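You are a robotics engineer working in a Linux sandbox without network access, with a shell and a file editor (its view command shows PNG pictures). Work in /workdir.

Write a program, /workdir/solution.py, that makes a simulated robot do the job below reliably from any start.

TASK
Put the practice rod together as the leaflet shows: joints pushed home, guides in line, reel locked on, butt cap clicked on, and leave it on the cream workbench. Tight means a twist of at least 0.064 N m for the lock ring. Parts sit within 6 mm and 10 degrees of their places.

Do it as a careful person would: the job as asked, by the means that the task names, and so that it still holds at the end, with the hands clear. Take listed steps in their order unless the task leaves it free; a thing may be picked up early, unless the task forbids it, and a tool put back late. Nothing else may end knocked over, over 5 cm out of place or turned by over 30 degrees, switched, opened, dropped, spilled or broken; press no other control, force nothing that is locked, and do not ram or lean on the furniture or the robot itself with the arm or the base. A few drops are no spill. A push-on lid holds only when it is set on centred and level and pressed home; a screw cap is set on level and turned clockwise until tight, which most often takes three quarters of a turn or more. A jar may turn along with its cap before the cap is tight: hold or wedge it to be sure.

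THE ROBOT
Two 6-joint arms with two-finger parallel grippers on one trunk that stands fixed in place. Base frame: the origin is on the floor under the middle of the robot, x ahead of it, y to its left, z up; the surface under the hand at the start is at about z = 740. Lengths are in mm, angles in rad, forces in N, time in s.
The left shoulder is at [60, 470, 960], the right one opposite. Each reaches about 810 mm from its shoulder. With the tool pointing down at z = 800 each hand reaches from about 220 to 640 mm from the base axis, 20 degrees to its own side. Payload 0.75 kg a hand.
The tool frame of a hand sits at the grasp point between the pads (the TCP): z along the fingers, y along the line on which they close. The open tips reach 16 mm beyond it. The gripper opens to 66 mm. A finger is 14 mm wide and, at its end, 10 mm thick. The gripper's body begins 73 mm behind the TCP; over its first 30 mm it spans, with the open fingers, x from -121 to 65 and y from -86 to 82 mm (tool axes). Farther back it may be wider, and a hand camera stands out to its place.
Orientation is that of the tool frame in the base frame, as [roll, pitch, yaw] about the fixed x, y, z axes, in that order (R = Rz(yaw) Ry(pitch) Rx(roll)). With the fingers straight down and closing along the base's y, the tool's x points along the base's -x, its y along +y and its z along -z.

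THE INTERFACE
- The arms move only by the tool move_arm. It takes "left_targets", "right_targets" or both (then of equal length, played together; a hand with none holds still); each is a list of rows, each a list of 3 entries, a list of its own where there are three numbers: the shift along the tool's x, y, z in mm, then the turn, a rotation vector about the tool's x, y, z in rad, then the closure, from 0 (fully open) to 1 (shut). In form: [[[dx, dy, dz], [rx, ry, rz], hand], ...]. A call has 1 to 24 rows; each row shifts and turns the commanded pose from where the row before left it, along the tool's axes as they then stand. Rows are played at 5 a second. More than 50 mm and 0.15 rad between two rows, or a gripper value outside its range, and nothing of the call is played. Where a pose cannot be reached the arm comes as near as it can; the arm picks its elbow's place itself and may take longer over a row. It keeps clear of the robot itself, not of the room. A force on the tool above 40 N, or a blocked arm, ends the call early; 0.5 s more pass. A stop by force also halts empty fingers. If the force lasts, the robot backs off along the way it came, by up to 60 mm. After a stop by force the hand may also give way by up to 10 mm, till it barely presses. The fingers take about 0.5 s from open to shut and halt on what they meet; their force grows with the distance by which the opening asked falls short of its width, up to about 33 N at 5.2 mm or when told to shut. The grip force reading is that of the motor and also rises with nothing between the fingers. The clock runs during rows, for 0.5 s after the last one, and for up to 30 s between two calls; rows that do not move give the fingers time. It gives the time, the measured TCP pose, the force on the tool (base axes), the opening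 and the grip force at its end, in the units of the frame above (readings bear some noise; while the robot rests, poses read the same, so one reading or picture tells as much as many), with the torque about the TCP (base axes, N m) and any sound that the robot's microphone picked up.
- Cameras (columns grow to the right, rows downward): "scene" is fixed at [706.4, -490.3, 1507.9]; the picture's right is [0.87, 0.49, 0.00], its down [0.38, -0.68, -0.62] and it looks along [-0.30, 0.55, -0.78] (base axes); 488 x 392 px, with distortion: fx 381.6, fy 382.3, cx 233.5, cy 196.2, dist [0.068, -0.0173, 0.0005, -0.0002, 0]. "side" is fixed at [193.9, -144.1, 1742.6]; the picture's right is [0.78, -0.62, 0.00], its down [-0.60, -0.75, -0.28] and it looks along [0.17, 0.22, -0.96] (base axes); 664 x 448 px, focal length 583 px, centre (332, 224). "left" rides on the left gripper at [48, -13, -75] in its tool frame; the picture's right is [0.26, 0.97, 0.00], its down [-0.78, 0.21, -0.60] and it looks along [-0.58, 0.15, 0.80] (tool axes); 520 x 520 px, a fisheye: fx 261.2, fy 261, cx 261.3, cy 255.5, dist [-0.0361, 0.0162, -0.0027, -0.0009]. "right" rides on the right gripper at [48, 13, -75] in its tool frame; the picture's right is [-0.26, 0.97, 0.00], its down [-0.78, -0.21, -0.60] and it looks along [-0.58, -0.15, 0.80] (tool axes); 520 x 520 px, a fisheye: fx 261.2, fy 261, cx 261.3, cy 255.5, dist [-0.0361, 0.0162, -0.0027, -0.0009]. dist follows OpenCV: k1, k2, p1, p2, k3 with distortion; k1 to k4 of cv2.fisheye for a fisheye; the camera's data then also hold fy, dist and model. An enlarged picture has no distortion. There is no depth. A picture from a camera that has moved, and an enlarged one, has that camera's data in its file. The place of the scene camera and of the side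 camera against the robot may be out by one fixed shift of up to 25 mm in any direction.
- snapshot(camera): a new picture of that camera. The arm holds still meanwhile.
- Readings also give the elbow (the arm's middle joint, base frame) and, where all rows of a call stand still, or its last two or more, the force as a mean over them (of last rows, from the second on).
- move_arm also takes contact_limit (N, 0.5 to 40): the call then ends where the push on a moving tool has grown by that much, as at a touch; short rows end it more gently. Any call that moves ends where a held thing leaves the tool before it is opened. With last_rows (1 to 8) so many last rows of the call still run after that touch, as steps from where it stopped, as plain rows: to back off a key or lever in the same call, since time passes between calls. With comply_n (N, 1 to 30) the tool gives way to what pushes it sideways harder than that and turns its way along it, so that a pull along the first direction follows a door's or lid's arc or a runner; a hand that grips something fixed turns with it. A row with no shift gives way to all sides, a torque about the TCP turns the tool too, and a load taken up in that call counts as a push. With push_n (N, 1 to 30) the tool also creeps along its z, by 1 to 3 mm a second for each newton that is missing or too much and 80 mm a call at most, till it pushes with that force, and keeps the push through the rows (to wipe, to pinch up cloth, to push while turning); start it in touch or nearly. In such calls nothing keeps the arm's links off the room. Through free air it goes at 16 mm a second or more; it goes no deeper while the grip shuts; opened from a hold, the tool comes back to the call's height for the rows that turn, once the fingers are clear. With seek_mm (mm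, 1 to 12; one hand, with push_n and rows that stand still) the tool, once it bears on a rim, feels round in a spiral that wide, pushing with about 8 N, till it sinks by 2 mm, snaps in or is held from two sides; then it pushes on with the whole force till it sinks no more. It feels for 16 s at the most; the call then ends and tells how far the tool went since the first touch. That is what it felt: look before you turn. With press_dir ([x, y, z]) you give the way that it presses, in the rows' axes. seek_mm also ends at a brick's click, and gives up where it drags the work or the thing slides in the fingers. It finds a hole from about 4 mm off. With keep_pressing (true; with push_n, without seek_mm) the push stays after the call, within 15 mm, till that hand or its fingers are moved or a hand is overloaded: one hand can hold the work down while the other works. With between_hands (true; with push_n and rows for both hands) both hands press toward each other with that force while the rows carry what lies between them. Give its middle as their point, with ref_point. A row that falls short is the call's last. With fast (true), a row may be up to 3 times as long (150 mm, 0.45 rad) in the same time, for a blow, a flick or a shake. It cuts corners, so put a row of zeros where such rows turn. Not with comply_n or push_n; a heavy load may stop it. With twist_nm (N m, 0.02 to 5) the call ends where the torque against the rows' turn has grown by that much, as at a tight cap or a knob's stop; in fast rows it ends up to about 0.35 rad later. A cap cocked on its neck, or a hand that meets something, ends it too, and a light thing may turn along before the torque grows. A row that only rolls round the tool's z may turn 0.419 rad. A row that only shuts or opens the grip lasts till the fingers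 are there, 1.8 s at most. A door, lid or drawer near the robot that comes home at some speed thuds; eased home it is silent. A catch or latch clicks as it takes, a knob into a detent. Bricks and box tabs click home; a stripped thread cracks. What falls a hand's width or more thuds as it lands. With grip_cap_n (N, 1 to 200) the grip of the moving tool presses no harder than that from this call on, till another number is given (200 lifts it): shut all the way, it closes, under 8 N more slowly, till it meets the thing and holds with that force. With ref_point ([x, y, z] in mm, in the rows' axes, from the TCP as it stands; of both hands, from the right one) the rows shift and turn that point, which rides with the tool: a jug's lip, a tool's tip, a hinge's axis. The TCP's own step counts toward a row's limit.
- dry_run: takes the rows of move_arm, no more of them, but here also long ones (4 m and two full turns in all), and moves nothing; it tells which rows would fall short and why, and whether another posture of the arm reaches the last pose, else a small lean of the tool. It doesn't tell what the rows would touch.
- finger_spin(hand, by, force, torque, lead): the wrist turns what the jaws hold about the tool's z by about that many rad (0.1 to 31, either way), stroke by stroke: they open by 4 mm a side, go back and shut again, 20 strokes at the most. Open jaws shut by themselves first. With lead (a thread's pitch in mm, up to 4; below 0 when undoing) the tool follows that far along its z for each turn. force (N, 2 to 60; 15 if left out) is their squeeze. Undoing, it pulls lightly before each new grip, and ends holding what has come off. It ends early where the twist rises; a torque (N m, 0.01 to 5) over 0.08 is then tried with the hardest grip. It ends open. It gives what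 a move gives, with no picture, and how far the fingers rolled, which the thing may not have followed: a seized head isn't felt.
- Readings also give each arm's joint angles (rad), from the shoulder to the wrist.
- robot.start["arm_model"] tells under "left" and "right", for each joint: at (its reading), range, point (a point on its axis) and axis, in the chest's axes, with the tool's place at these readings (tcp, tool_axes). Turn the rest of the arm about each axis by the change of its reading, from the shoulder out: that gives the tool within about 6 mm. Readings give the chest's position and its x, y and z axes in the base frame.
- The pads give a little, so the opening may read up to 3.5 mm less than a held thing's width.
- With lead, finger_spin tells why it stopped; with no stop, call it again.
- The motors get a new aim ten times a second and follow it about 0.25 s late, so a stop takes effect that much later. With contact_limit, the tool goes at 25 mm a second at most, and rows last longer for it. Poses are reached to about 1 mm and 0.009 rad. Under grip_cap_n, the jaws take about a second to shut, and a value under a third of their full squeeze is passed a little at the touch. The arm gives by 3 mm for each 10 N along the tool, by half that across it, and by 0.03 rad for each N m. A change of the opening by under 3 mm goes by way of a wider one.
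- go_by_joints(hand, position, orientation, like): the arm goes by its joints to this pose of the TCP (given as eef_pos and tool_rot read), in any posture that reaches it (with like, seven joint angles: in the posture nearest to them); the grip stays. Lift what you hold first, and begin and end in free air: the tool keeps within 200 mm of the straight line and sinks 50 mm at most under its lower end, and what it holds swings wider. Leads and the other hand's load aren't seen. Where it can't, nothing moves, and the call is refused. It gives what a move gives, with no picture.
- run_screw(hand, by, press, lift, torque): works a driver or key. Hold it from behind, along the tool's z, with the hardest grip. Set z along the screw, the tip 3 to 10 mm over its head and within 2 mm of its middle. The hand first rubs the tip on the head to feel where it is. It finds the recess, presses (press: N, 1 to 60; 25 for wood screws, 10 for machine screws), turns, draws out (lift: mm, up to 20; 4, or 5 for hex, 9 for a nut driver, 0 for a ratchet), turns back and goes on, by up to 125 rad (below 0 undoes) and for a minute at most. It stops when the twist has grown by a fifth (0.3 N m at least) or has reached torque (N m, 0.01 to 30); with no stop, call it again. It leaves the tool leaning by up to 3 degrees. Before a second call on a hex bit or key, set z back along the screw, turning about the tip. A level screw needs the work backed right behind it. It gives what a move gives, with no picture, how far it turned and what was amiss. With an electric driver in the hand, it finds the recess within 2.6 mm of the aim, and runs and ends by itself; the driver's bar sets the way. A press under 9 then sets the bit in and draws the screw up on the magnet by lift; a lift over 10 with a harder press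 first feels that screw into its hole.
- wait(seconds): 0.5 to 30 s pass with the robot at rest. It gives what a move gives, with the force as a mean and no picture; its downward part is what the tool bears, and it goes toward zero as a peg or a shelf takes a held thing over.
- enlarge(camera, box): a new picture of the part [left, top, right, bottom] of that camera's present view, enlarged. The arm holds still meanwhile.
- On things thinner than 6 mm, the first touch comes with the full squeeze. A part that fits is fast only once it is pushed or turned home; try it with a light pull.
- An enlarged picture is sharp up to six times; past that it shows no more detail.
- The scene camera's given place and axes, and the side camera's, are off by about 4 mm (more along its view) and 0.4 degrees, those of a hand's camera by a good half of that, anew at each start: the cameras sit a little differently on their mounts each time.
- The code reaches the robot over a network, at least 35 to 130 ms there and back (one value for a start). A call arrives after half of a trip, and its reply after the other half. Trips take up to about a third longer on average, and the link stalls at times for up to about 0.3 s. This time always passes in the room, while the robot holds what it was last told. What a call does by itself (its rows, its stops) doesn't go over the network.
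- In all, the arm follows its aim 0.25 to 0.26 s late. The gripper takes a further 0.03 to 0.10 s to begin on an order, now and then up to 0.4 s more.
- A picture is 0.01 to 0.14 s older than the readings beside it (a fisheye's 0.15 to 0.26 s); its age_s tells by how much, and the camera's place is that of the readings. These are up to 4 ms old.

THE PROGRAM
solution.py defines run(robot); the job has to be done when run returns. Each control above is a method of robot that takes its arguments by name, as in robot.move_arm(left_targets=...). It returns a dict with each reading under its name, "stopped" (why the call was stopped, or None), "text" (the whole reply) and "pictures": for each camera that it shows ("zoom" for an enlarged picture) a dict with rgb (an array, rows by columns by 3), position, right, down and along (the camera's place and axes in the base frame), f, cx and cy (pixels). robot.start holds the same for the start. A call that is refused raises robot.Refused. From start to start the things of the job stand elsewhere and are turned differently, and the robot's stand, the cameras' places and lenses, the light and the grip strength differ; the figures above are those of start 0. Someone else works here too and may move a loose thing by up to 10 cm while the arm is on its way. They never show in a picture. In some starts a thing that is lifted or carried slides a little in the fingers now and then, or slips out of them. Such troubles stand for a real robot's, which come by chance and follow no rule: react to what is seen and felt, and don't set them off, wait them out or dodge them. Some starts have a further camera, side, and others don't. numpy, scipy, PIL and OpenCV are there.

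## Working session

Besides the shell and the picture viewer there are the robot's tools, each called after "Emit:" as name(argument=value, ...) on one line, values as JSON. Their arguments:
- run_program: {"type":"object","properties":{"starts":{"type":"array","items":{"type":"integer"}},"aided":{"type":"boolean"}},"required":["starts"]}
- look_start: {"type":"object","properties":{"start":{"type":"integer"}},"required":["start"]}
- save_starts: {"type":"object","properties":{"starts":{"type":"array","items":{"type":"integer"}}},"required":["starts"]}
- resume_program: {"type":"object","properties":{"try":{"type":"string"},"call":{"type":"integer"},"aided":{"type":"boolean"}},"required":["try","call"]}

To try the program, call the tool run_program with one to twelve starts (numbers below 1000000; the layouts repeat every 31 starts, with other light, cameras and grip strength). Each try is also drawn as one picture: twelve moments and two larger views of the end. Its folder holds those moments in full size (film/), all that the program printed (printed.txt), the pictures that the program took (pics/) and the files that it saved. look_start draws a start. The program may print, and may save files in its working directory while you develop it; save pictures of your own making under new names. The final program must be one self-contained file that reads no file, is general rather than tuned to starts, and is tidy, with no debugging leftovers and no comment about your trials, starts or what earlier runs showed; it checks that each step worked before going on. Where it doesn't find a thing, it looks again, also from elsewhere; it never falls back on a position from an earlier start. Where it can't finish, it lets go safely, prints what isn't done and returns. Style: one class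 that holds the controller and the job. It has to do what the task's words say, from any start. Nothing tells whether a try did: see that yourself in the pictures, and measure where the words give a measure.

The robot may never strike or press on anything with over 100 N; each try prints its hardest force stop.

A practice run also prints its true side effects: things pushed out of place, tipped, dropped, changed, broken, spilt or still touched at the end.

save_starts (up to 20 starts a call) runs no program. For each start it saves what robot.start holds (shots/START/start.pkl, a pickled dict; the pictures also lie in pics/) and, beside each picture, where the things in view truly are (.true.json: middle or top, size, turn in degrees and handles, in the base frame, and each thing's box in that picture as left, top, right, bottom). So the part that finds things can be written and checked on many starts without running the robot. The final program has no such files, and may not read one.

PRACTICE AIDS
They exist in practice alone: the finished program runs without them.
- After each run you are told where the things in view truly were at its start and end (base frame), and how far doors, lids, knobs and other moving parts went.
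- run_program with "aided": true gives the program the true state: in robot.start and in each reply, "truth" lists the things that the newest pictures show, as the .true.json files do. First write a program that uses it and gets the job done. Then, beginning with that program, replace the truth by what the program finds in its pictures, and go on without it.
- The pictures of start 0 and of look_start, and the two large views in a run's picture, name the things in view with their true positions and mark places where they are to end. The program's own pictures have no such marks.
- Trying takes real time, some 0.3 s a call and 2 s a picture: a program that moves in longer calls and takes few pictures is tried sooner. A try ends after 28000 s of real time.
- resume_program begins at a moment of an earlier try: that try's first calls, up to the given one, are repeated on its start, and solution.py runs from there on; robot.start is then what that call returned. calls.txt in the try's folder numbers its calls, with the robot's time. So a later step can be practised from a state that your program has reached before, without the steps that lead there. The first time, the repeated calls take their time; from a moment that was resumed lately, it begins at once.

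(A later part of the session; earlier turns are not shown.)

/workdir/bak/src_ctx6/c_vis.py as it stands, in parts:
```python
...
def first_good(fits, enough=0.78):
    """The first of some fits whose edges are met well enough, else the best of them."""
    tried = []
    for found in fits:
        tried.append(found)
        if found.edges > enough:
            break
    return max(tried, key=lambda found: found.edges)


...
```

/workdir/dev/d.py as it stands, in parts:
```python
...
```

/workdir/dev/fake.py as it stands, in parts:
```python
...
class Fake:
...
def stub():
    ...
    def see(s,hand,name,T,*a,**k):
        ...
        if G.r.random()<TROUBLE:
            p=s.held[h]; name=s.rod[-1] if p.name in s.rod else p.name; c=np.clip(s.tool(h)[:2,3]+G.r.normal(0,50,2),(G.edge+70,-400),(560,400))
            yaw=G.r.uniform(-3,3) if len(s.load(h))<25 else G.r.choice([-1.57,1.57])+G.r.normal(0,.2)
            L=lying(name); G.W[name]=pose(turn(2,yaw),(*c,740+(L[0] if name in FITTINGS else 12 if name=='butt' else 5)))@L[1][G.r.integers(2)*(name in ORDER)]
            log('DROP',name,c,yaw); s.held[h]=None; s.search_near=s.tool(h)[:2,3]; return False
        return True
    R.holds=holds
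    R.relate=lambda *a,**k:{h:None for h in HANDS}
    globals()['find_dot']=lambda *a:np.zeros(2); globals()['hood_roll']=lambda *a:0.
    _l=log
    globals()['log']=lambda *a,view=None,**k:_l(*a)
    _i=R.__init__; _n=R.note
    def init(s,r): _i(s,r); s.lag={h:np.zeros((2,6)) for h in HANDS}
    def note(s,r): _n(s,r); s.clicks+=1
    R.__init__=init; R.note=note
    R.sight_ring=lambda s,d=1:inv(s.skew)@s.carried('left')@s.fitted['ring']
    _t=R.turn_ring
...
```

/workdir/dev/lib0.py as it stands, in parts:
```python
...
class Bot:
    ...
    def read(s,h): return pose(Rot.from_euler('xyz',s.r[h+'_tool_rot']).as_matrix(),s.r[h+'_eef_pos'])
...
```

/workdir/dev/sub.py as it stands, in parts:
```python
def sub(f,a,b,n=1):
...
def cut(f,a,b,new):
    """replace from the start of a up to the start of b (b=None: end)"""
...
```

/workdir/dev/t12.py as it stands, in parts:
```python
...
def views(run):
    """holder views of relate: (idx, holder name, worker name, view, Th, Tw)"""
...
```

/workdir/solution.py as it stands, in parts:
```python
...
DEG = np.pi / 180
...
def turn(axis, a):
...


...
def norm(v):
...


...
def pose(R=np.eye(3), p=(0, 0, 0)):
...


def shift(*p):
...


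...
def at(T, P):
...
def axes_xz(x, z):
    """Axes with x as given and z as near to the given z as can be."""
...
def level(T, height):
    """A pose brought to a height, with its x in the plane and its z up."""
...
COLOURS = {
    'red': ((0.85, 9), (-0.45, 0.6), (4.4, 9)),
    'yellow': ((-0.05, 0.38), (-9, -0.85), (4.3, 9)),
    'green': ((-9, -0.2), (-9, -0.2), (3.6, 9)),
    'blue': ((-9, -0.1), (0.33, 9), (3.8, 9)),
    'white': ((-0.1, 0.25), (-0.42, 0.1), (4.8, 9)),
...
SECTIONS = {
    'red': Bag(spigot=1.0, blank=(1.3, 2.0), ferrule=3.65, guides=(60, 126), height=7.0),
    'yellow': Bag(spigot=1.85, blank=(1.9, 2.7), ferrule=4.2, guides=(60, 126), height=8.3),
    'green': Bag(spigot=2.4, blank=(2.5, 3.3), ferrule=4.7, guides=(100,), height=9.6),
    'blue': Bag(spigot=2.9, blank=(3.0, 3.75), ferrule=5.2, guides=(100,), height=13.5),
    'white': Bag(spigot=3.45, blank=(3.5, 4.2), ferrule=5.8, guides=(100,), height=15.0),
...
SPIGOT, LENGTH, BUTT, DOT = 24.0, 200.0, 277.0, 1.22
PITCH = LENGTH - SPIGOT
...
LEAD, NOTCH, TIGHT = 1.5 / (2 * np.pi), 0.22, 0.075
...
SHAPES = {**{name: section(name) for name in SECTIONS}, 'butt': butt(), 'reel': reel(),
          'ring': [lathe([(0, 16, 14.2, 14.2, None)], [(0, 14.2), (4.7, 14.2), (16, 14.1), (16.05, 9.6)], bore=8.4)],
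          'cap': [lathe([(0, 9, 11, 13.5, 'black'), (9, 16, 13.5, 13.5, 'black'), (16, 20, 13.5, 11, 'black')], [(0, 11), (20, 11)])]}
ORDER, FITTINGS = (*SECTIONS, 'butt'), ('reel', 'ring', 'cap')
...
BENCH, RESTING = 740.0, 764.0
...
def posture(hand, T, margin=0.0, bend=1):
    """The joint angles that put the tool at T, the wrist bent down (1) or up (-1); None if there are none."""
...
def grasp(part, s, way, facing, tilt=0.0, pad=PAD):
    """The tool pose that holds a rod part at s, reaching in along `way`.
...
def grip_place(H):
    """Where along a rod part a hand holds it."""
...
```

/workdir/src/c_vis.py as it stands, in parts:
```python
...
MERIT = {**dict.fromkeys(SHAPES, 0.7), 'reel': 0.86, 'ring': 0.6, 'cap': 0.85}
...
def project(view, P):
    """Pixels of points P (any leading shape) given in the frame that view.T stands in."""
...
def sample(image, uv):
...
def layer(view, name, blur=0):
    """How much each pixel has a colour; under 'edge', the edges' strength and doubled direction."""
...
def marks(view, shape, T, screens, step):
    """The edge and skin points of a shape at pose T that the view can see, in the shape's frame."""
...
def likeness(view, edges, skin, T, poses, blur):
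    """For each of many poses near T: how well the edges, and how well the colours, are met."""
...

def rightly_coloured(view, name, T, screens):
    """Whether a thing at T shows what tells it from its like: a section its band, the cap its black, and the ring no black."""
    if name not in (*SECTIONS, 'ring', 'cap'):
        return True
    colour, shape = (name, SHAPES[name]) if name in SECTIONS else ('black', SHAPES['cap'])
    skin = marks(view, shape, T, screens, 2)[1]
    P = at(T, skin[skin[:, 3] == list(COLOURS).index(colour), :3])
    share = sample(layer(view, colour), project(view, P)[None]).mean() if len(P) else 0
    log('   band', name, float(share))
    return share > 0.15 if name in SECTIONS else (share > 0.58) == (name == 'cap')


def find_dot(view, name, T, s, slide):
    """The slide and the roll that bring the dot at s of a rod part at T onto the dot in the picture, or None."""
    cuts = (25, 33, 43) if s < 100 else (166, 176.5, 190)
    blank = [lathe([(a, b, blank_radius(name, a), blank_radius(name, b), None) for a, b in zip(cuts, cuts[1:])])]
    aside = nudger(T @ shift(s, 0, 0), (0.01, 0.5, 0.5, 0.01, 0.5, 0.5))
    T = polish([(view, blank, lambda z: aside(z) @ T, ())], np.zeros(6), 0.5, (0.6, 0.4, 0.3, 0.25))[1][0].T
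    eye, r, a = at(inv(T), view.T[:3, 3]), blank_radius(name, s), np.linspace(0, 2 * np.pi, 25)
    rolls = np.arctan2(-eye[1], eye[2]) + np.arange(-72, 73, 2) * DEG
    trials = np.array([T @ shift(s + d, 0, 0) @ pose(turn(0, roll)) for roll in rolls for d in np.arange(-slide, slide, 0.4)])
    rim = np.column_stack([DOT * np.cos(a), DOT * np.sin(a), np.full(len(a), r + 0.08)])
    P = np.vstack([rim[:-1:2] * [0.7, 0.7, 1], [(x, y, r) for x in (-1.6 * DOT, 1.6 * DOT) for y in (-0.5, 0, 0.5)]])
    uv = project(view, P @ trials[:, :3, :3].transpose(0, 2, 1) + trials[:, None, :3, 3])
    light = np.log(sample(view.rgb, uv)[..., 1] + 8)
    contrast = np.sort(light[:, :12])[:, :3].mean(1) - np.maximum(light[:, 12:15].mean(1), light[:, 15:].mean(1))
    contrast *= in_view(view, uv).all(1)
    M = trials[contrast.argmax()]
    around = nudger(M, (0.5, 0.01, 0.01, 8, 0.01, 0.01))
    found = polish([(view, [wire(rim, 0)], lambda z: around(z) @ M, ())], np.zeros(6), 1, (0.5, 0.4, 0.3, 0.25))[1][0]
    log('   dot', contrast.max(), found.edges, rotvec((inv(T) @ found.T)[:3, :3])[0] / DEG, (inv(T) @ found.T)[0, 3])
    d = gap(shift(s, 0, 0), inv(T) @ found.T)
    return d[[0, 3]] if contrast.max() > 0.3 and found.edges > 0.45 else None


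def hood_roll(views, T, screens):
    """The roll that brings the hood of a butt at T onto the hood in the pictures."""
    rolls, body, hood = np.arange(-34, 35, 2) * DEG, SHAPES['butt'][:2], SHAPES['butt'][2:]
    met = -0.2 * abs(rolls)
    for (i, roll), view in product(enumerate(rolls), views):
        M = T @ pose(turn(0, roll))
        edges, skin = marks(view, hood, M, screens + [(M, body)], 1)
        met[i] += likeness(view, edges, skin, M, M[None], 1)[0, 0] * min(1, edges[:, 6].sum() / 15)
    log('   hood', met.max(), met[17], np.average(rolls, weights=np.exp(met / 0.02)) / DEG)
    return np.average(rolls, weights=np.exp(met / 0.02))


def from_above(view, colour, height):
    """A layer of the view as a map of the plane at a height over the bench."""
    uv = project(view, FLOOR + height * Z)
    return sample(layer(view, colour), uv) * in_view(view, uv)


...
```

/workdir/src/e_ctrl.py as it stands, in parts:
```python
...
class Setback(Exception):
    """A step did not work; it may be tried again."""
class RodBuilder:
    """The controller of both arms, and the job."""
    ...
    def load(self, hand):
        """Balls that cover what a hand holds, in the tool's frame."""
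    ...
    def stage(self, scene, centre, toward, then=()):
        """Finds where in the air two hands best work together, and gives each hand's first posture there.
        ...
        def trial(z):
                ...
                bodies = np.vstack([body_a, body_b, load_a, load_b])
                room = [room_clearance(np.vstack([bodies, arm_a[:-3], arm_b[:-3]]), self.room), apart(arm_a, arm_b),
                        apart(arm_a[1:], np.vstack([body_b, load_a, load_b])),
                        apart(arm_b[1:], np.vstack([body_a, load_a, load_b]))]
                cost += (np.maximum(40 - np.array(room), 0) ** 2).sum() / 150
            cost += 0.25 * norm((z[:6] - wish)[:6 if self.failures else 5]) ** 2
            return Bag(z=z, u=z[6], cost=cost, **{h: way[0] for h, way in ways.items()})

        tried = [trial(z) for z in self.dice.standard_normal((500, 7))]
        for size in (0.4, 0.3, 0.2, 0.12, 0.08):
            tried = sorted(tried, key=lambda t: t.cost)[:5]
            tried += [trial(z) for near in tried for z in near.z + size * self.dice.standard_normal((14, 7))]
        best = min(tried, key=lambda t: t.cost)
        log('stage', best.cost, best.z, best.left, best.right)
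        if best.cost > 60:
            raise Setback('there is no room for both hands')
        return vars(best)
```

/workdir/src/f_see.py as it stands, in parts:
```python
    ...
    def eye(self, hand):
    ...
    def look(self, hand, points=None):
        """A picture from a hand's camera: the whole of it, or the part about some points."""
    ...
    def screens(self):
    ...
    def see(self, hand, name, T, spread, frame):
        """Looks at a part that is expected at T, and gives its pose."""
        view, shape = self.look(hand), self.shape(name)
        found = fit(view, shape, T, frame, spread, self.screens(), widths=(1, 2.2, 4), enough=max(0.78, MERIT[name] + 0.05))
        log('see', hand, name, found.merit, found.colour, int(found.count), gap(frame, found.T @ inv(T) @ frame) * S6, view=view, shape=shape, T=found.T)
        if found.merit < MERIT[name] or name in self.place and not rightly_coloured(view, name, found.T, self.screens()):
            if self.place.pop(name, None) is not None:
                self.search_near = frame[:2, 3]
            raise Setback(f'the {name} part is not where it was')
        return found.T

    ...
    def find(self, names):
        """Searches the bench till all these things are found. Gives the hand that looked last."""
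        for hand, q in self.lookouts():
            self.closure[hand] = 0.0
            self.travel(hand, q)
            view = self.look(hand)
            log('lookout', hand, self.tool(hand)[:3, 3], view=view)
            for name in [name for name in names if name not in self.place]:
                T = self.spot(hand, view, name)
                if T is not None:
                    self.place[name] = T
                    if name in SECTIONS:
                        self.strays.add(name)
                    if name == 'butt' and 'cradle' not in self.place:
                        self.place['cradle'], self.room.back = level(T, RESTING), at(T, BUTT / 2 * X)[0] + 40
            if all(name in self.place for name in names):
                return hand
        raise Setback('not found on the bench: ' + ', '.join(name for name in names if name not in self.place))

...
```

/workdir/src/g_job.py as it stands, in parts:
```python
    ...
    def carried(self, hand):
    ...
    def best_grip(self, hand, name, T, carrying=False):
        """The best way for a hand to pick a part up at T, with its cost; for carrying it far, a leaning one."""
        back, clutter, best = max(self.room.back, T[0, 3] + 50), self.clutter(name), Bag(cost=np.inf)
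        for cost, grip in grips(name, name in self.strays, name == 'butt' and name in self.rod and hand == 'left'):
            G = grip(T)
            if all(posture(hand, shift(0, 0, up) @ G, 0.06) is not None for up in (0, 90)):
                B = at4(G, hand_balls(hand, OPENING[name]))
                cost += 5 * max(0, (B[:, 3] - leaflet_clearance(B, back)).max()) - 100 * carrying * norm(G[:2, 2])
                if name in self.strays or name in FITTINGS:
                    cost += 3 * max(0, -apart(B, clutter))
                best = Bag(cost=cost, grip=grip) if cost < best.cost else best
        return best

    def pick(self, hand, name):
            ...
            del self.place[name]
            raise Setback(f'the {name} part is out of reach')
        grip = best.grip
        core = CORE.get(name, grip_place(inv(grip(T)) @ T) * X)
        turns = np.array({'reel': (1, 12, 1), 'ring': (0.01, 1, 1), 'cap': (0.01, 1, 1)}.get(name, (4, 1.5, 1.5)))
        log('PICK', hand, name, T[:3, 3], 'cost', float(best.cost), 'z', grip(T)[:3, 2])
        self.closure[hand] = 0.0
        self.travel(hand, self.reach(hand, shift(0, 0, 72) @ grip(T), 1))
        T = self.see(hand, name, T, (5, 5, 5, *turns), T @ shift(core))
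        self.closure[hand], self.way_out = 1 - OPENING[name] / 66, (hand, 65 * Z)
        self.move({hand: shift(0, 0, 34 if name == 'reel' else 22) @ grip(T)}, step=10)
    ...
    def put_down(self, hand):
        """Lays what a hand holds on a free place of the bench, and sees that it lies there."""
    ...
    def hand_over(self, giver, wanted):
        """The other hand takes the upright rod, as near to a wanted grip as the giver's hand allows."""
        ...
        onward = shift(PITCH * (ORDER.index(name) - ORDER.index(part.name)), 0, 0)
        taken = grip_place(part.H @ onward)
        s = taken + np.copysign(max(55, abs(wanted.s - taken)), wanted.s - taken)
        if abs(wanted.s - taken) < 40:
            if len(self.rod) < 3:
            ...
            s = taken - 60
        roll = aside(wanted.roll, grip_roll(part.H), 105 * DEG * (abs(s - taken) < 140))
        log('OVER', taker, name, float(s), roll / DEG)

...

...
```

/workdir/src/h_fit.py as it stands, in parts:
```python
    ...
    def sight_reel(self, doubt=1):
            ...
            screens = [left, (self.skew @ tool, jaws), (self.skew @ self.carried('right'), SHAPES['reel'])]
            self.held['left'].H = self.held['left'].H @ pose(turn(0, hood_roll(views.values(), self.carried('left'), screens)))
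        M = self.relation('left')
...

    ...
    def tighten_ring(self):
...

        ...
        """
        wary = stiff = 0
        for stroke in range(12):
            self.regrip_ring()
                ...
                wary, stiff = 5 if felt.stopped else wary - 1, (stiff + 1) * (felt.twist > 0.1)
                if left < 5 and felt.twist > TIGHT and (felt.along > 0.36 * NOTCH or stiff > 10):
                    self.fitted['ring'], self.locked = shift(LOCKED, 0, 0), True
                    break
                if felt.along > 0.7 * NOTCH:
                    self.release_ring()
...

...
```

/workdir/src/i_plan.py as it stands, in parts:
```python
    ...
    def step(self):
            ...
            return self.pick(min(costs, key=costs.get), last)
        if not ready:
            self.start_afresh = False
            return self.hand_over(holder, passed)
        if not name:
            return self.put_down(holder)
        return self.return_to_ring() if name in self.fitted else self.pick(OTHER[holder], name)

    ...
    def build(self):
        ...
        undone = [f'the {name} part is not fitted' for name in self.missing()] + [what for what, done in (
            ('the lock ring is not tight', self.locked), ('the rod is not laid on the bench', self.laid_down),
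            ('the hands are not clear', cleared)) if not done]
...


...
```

```bash
cd /workdir/dev; cat > /tmp/ed.py <<'E'
from sub import *
# 1 colours
cut('src/c_vis.py',"def rightly_coloured(","def find_dot(",'''def rightly_coloured(view, name, T, screens):
    """Whether a thing at T shows what tells it from its like: a section its band; the cap that it is dark, and the ring not."""
    if name in SECTIONS:
        skin = marks(view, SHAPES[name], T, screens, 2)[1]
        P = at(T, skin[skin[:, 3] == list(COLOURS).index(name), :3])
        return len(P) > 0 and sample(layer(view, name), project(view, P)[None]).mean() > 0.15
    if name in ('ring', 'cap'):
        circle = np.array([turn(0, a) @ Z for a in np.arange(0, 360, 9) * DEG])
        thing, bench = (sample(view.rgb, project(view, at(T, P))[None])[0, :, 1]
                        for P in (np.vstack([17 * X + 11 * circle, 8 * X + 13 * circle]), 22 * circle))
        log('   dark', name, np.median(thing) / np.percentile(bench, 70))
        return (np.median(thing) < 0.43 * np.percentile(bench, 70)) == (name == 'cap')
    return True


''')
sub('src/f_see.py',"        if found.merit < MERIT[name] or name in self.place and not rightly_coloured(view, name, found.T, self.screens()):",
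"""        mistaken = name in SECTIONS and name in self.place and not rightly_coloured(view, name, found.T, self.screens())
        if mistaken or found.merit < MERIT[name]:""")
# 2 butt roll
cut('src/c_vis.py',"def hood_roll(","def from_above(",'''def hood_roll(views, T, screens, span):
    """The roll, of up to `span` degrees, that brings the hood of a butt at T onto the hood in the pictures."""
    rolls, body, hood = np.linspace(-span, span, 29 + span // 4) * DEG, SHAPES['butt'][:2], SHAPES['butt'][2:]
    met = -0.07 * abs(rolls / rolls[-1])
    for (i, roll), view in product(enumerate(rolls), views):
        M = T @ pose(turn(0, roll))
        edges, skin = marks(view, hood, M, screens + [(M, body)], 1)
        met[i] += likeness(view, edges, skin, M, M[None], 1)[0, 0] * min(1, edges[:, 6].sum() / 15)
    log('   hood', met.max(), rolls[met.argmax()] / DEG)
    return turn(0, np.average(rolls, weights=np.exp(met / 0.02) * (abs(rolls - rolls[met.argmax()]) < 0.15)))


''')
sub('src/c_vis.py',"    return turn(0, np.average(rolls, weights=np.exp(met / 0.02) * (abs(rolls - rolls[met.argmax()]) < 0.15)))","    return pose(turn(0, np.average(rolls, weights=np.exp(met / 0.02) * (abs(rolls - rolls[met.argmax()]) < 0.15))))")
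sub('src/h_fit.py',"self.held['left'].H @ pose(turn(0, hood_roll(views.values(), self.carried('left'), screens)))","self.held['left'].H @ hood_roll(views.values(), self.carried('left'), screens, 34)")
sub('src/f_see.py',"""                        self.place['cradle'], self.room.back = level(T, RESTING), at(T, BUTT / 2 * X)[0] + 40
""","""                        self.place['cradle'], self.room.back = level(T, RESTING), at(T, BUTT / 2 * X)[0] + 40
                        self.place[name] = pose(axes_xz(T[:3, 0], at(CRADLED, np.zeros(3))), T[:3, 3])
""".replace("at(CRADLED, np.zeros(3))","np.cross(T[:3, 0], Z)"))
sub('src/f_see.py','''        """Searches the bench till all these things are found. Gives the hand that looked last."""''',
'''        """Searches the bench till all these things are found. Gives the hand that looked last.

        Where the butt is first found, there is its cradle, which holds it with the hood to one side.
        """''')
sub('src/g_job.py',"""        T = self.see(hand, name, T, (5, 5, 5, *turns), T @ shift(core))
""","""        expected, T = at(T, core), self.see(hand, name, T, (5, 5, 5, *turns), T @ shift(core))
        T = self.place[name] = T @ hood_roll([self.look(hand)], T, self.screens(), 180) if name == 'butt' and not self.fitted else T
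        if norm(at(T, core) - expected) > 30:
            raise Setback(f'the {name} part has been moved')
""")
# 3 stage sampling
sub('src/e_ctrl.py',"""        tried = [trial(z) for z in self.dice.standard_normal((500, 7))]
""","""        tried = []
        while len(tried) < 8000 and sum(t.cost < 1e6 for t in tried) < 12:
            tried += [trial(z) for z in self.dice.normal(0, 1.3 if tried else 1, (500, 7))]
""")
# 4 margin
sub('src/g_job.py',"""                if name in self.strays or name in FITTINGS:
""","""                cost += 20 * (name in FITTINGS and any(posture(hand, shift(0, 0, up) @ G, 0.18) is None for up in (0, 90)))
                if name in self.strays or name in FITTINGS:
""")
# 6 hand over
sub('src/g_job.py',"""        taken = grip_place(part.H @ onward)
        s = taken + np.copysign(max(55, abs(wanted.s - taken)), wanted.s - taken)
""","""        taken, swung = grip_place(part.H @ onward), (name == 'butt') * max(0, part.H[2, 0] - 0.3)
        s = taken + np.copysign(max(55 + 30 * swung, abs(wanted.s - taken)), wanted.s - taken)
""")
sub('src/g_job.py',"105 * DEG * (abs(s - taken) < 140))","(125 if name == 'butt' else 105) * DEG * (abs(s - taken) < 140))")
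# 7 fallback
sub('src/i_plan.py',"""        if not ready:
            self.start_afresh = False
            return self.hand_over(holder, passed)
        if not name:
            return self.put_down(holder)
""","""        if not name and (ready or self.failures > 4):
            return self.put_down(holder)
        if not ready:
            self.start_afresh = False
            return self.hand_over(holder, passed)
""")
sub('src/i_plan.py',"'the rod is not laid on the bench'","'no finished rod lies on the bench'")
# ring: a roll that only makes up for the one before does not count
sub('src/h_fit.py',"        wary = stiff = 0\n","        wary = stiff = back = 0\n")
sub('src/h_fit.py',"""                if left < 5 and felt.twist > TIGHT and (felt.along > 0.36 * NOTCH or stiff > 10):
""","""                along, back = felt.along + back, min(0, felt.along)
                if left < 5 and felt.twist > TIGHT and (along > 0.36 * NOTCH or stiff > 10):
""")
sub('src/h_fit.py',"                if felt.along > 0.7 * NOTCH:","                if along > 0.7 * NOTCH:")
E
PYTHONPATH=. python3 /tmp/ed.py; ./mk.sh; sed -i "s/globals()\['hood_roll'\]=lambda \*a:0\./globals()['hood_roll']=lambda *a:np.eye(4)/" fake.py
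cat > t_st.py <<'E'
import pickle,sys,glob,re,time,os
os.environ['OMP_NUM_THREADS']='1'
exec(open('/workdir/solution.py').read())
def log(*a,**k): pass
d0,extra=pickle.load(open('/workdir/runs/047_start113/noway_458.pkl','rb'))
b=RodBuilder.__new__(RodBuilder); b.__dict__.update(d0); b.failures=0; b.rod=list(SECTIONS)
b.plan={'left':np.array([-1.2,.5,1.1,-1.8,-1.2,1.5]),'right':np.array([.5,.6,1.5,.3,1.,.9])}
for g in range(-180,180,30):
    a=Bag(name='white',H=inv(grasp(np.eye(4),156,turn(0,-168*DEG)@Z,1,14*DEG))); c=Bag(name='butt',H=inv(grasp(np.eye(4),65,turn(0,g*DEG)@Z,-1,float(sys.argv[1])*DEG)))
    b.held={'left':a,'right':c}
    poses = {'left': [inv(a.H), inv(a.H) @ shift(0, 0, -70), shift(6, 0, 0) @ inv(a.H)],'right': [shift(LENGTH + 45, 0, 0) @ inv(c.H), shift(PITCH - 12, 0, 0) @ inv(c.H)]}
    t=time.time()
    try: o='%.0f'%b.stage(lambda u:(poses,u*u),LENGTH,-Z)['cost']
    except Setback: o='X'
    print(g,o,'(%.0fs)'%(time.time()-t),end=' | ',flush=True)
E
(python3 t_st.py 11 > /tmp/o0 &); python3 t_st.py 20; sleep 5; echo; cat /tmp/o0
```

```text
-180 4 (2s) | -150 5 (2s) | -120 7 (10s) | -90 16 (7s) | -60 14 (2s) | -30 6 (2s) | 0 5 (2s) | 30 5 (3s) | 60 4 (2s) | 90 4 (2s) | 120 4 (3s) | 150 4 (3s) | 
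-180 5 (3s) | -150 5 (2s) | -120 7 (9s) | -90 23 (7s) | -60 7 (1s) | -30 6 (2s) | 0 7 (2s) | 30 5 (3s) | 60 4 (3s) | 90 3 (4s) | 120 4 (4s) | 150 6 (3s) | 
```

```bash
cd /workdir; grep -H "TROUBLE" runs/0*/log.txt | sed 's/runs.//; s/.log.txt//' | awk -F: '{c[$1]++; if(c[$1]<4) print}' | cut -c1-100 | head -30; echo; grep -lE "leaves|left the|slipped|no longer" runs/04[3-8]*/texts.txt | head; ls -d runs/04[1-8]* | wc -l; cd dev; (python3 fake.py 8 13 > /tmp/f1.txt 2>&1 &) ; TROUBLE=0.03 python3 fake.py 23 > /tmp/f2.txt 2>&1; sleep 110; cat /tmp/f1.txt /tmp/f2.txt
```

```text
020_start1:  91.5  TROUBLE left red w 2.60 f 20.90
020_start1:  93.1  TROUBLE left red w 2.60 f 21.00
020_start1:  99.3  TROUBLE left red w 2.60 f 21.10
020_start5: 288.9  TROUBLE left blue w 5.70 f 0.20
039_start3: 450.1  TROUBLE right butt w 8.40 f 0.10
047_start89: 337.7  TROUBLE left green w 4.80 f 0.10
048_start139: 867.2  TROUBLE left butt w 26.20 f 0.00

runs/043_start63/texts.txt
runs/043_start66/texts.txt
runs/045_start102/texts.txt
runs/048_start132/texts.txt
35
8 ok sim 721 cpu 110 st 2 3 1 2 1 4 1 5 3 4 6 2 1 4 8 10 look 8 picks rbutt:0 rreel:45 rring:0 rcap:0 free -100
13 ok sim 718 cpu 128 st 2 3 1 2 1 3 1 4 3 4 5 2 2 6 2 10 look 2 picks rbutt:145 rbutt:0 rreel:21 rring:0 rcap:5 free -94 -101
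23 ok sim 1010 cpu 147 st 2 2 1 2 0 3 1 3 3 2 3 7 3 5 5 1 2 5 2 11 look 75 picks rbutt:10 rreel:5 rring:0 rcap:0 free -98 
    315.0  DROP white [340.34  16.52] 2.11 
    315.0  SETBACK 1 the white part has slipped in the left hand check_hold < approach < join < step < attempt 
    315.0  DROP blue [305.   14.7] 1.83 
    361.2  SETBACK 2 not found on the bench: blue find < step < attempt 
    410.4  SETBACK 3 not found on the bench: blue find < step < attempt 
    454.4  SETBACK 4 not found on the bench: blue find < step < attempt 
    504.0  SETBACK 5 not found on the bench: blue find < step < attempt
```

```bash
cd /workdir; grep -hE "leaves|left the|slipped|no longer" runs/04[3-8]*/texts.txt | cut -c1-260 | head -6; for s in 043_start63 043_start66 045_start102; do echo == $s; grep -E "SETBACK" runs/$s/log.txt | cut -c1-130 | head -4; done; grep -n "TROUBLE" -A12 runs/047_start89/log.txt | grep -E "hold|TROU" | cut -c1-140
```

```text
570 move_arm {'twist_nm': 0.1} clock: 1224.8 | right joints allow a turn about the tool's z of: [4.887, -1.047] | stopped in row 6 (right hand): the held thing left the tool; the commanded pose is now the measured one
550 move_arm {'twist_nm': 0.1} clock: 1174.1 | right joints allow a turn about the tool's z of: [3.491, -2.443] | stopped in row 5 (left hand): the held thing left the tool; the commanded pose is now the measured one
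565 move_arm {} clock: 1219.5 | left joints allow a turn about the tool's z of: [2.269, -3.665] | heard: thud | stopped in row 24 (left hand): the held thing left the tool; the commanded pose is now the measured one
580 move_arm {} clock: 1263.1 | left joints allow a turn about the tool's z of: [1.745, -4.189] | heard: thud, thud | stopped in row 5 (left hand): the held thing left the tool; the commanded pose is now the measured one
764 move_arm {'twist_nm': 0.1} clock: 1735.7 | right joints allow a turn about the tool's z of: [3.316, -2.618] | stopped in row 6 (left hand): the held thing left the tool; the commanded pose is now the measured one
871 move_arm {'twist_nm': 0.1} clock: 1993.6 | right joints allow a turn about the tool's z of: [4.712, -1.222] | stops so far: 1, the hardest at 40 N | stopped in row 9 (right hand): the held thing left the tool; the commanded pose is now the measured one
== 043_start63
 416.8  SETBACK 1 an arm fell short play < move < travel < pick < step
 737.1  SETBACK 1 the dot of the butt part is turned away from both cameras join < step < attempt
 997.3  SETBACK 1 an arm fell short play < move < travel < pick < step
1010.0  SETBACK 2 the ring part is not where it was see < pick < step < attempt
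== 043_start66
 674.3  SETBACK 1 the butt part has rolled in the right hand sight_joint < join < step < attempt
 973.7  SETBACK 1 the ring does not reach the thread fit_ring < step < attempt
1174.1  SETBACK 2 the butt part has slipped in the left hand check_hold < turn_ring < <genexpr> < tighten_ring < fit_ring
1219.5  SETBACK 3 stopped in row 24 (left hand): the held thing left the tool; the commanded pose is now the measured one play < m
== 045_start102
 506.2  SETBACK 1 the dots of the blue and white parts are out of line join < step < attempt
 690.5  SETBACK 1 the dot of the butt part is turned away from both cameras join < step < attempt
 862.1  SETBACK 1 stopped in row 4 (right hand): the held thing left the tool; the commanded pose is now the measured one play < m
1022.1  SETBACK 1 the ring does not reach the thread fit_ring < step < attempt
189: 337.7  TROUBLE left green w 4.80 f 0.10
190- 339.1 [62] hold left green 1.07 0.82 58 at [54.9   2.48 -0.01] off [ 0.55 -0.08 -2.41] dir [-0.98 -0.01 -0.22] g -92.39 w 3.90
194- 344.7 [63] hold right yellow 1.02 0.19 45 at [156.14  -0.84  -0.54] off [ 0.2  -0.55 -0.81] dir [0.97 0.01 0.24] g 156.87 w 4.60
197- 353.2 [64] hold left green 1.07 0.46 54 at [54.85  0.53 -0.16] off [ 0.1   0.14 -0.53] dir [-0.98 -0.01 -0.2 ] g -92.27 w 3.90
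```

```bash
cd /workdir; grep -E "left the" runs/048_start132/texts.txt | cut -c1-260; awk '$1>960 && $1<1056' runs/048_start132/log.txt | grep -E " end |  off|stage|hold left" | cut -c1-170 | tail -12; for r in runs/04[78]*; do echo -n "${r##*_}: "; awk '/PICK right ring/{p=1} p&&/hold left butt/{d=$0; sub(/.*dir \[/,"",d); sub(/\].*/,"",d); split(d,a," "); if(a[3]-l>0.035||l-a[3]>0.035) printf "%s@%d ",a[3],$1; l=a[3]} /pushed right/{f=$NF} END{print "F",f}' $r/log.txt; done | cut -c1-150
```

```text
531 move_arm {'twist_nm': 0.1} clock: 1049.9 | right joints allow a turn about the tool's z of: [2.793, -3.316] | stopped in row 14 (right hand): the held thing left the tool; the commanded pose is now the measured one
 974.4  stage 6.52 [ 1.32  0.06  0.25 -0.94  0.   -1.11 -0.48] [-0.84  0.33  1.98 -0.55 -0.8  -0.88] [ 0.46  0.66  1.92  2.28  1.51 -1.04]
 995.6 [206] hold left butt 0.91 0.30 476 at [132.02  -1.11  -1.23] off [-0.42 -0.05  1.61] dir [ 0.97 -0.    0.25] g -43.82 w 23.90
1006.4     end [329.    -2.67  -2.45] dir [-0.14 -0.34]
1012.4     end [281.9    0.49   0.42] dir [ 0.33 -0.27]
1016.7     end [268.68   2.04   1.56] dir [ 0.17 -0.37]
1020.5     end [258.84   0.91  -1.2 ] dir [-0.3  -0.38]
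1024.4     end [249.45   0.66   0.31] dir [0.95 0.27]
1030.9     off [ 2.77 -4.23 -3.53  1.1  -0.25  0.16]
1033.7     off [ 3.46 -3.05 -1.47  0.36 -0.04 -0.08]
1036.3     off [ 0.58  0.03  3.23  0.36 -0.04 -0.08]
1040.7     off [-1.04  0.44 -2.69 -1.98  0.48 -0.41]
1049.9 [217] hold left butt 0.87 0.32 494 at [131.22  -0.83  -1.61] off [-0.73 -0.11  1.66] dir [0.91 0.02 0.41] g -30.54 w 23.70
start105: 0.26@1139 F 32.80
start110: 0.26@1347 F 27.10
start112: 0.27@981 F 25.50
start113: F 32.90
start117: 0.28@961 0.16@1251 F 22.30
start89: 0.28@1193 0.25@1476 F 22.60
start94: 0.28@908 0.32@963 F 29.50
start99: 0.3@3066 0.24@3296 F 21.90
start126: 0.25@929 F 33.10
start129: 0.28@941 0.28@1050 0.22@1529 F 33.10
start131: 0.28@946 F 30.30
start132: 0.25@995 0.41@1049 0.56@1057 0.63@1350 0.58@1491 F 30.00
start134: 0.25@875 0.15@1211 F 26.30
start135: 0.28@860 F 33.30
start137: 0.28@1019 0.33@1163 0.26@1347 0.2@1619 F 33.20
start139: 0.26@1089 F 26.80
start142: 0.29@1228 0.21@1493 F 29.90
start145: 0.28@910 F 33.40
start147: 0.27@1434 F 33.10
start149: 0.25@917 F 30.50
```

```bash
cd /workdir/dev; python3 d.py 048_start132 4 0.7 215 216 217 218
```

```text
(no output)
```

View /workdir/v/s1.png

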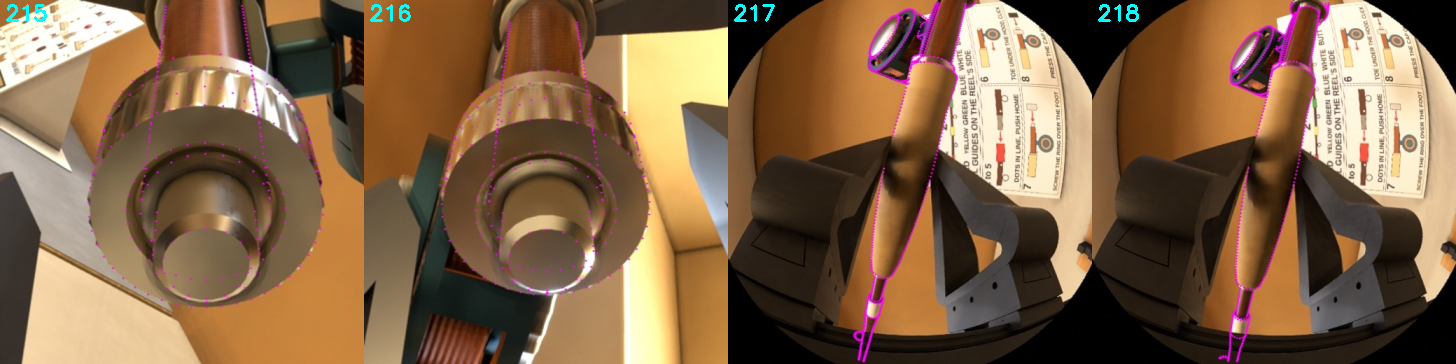

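```bash
cd /workdir; ls; ls dev src; wc -l src/*.py solution.py; cat dev/mk.sh; ls runs | tail -15
```

```text
bak
dev
pics
runs
shots
solution.py
src
start0
v
dev:
V.py
a4.py
common.py
d.py
dbg.py
e1.py
e10.py
e11.py
e12.py
e13.py
e14.py
e15.py
e16.py
e17.py
e18.py
e19.py
e2.py
e20.py
e21.py
e22.py
e23.py
e3.py
e4.py
e5.py
e6.py
e7.py
e8.py
e9.py
endb.py
endfit.py
endtruth.pkl
endtruth.py
fake.py
lib0.py
mk.sh
nw.py
reel.py
reelstat.py
ring.py
rolls.py
sb.sh
sh.py
stats.py
sub.py
t1.py
t10.py
t11.py
t12.py
t13.py
t14.py
t15.py
t16.py
t17.py
t18.py
t19.py
t2.py
t20.py
t21.py
t22.py
t23.py
t24.py
t25.py
t26.py
t27.py
t28.py
t29.py
t3.py
t30.py
t31.py
t32.py
t33.py
t34.py
t35.py
t36.py
t37.py
t38.py
t39.py
t4.py
t5.py
t6.py
t7.py
t8.py
t9.py
t_cap.py
t_h3.py
t_h4.py
t_hood.py
t_hood2.py
t_nw.py
t_st.py
t_sw.py
x1.py
x2.py

src:
a_geom.py
b_parts.py
c_vis.py
d_arm.py
e_ctrl.py
f_see.py
g_job.py
h_fit.py
i_plan.py
    87 src/a_geom.py
   169 src/b_parts.py
   395 src/c_vis.py
   178 src/d_arm.py
   338 src/e_ctrl.py
   167 src/f_see.py
   385 src/g_job.py
   204 src/h_fit.py
   101 src/i_plan.py
  2099 solution.py
  4123 total
#!/bin/bash
cd /workdir; cat src/[a-m]_*.py dev/dbg.py > solution.py
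[ -n "$1" ] && cat $(for f in ${1//,/ }; do echo dev/$f; done) >> solution.py; python3 -c "import ast;ast.parse(open('/workdir/solution.py').read())"
047_start89
047_start94
047_start99
048_start126
048_start129
048_start131
048_start132
048_start134
048_start135
048_start137
048_start139
048_start142
048_start145
048_start147
048_start149
```

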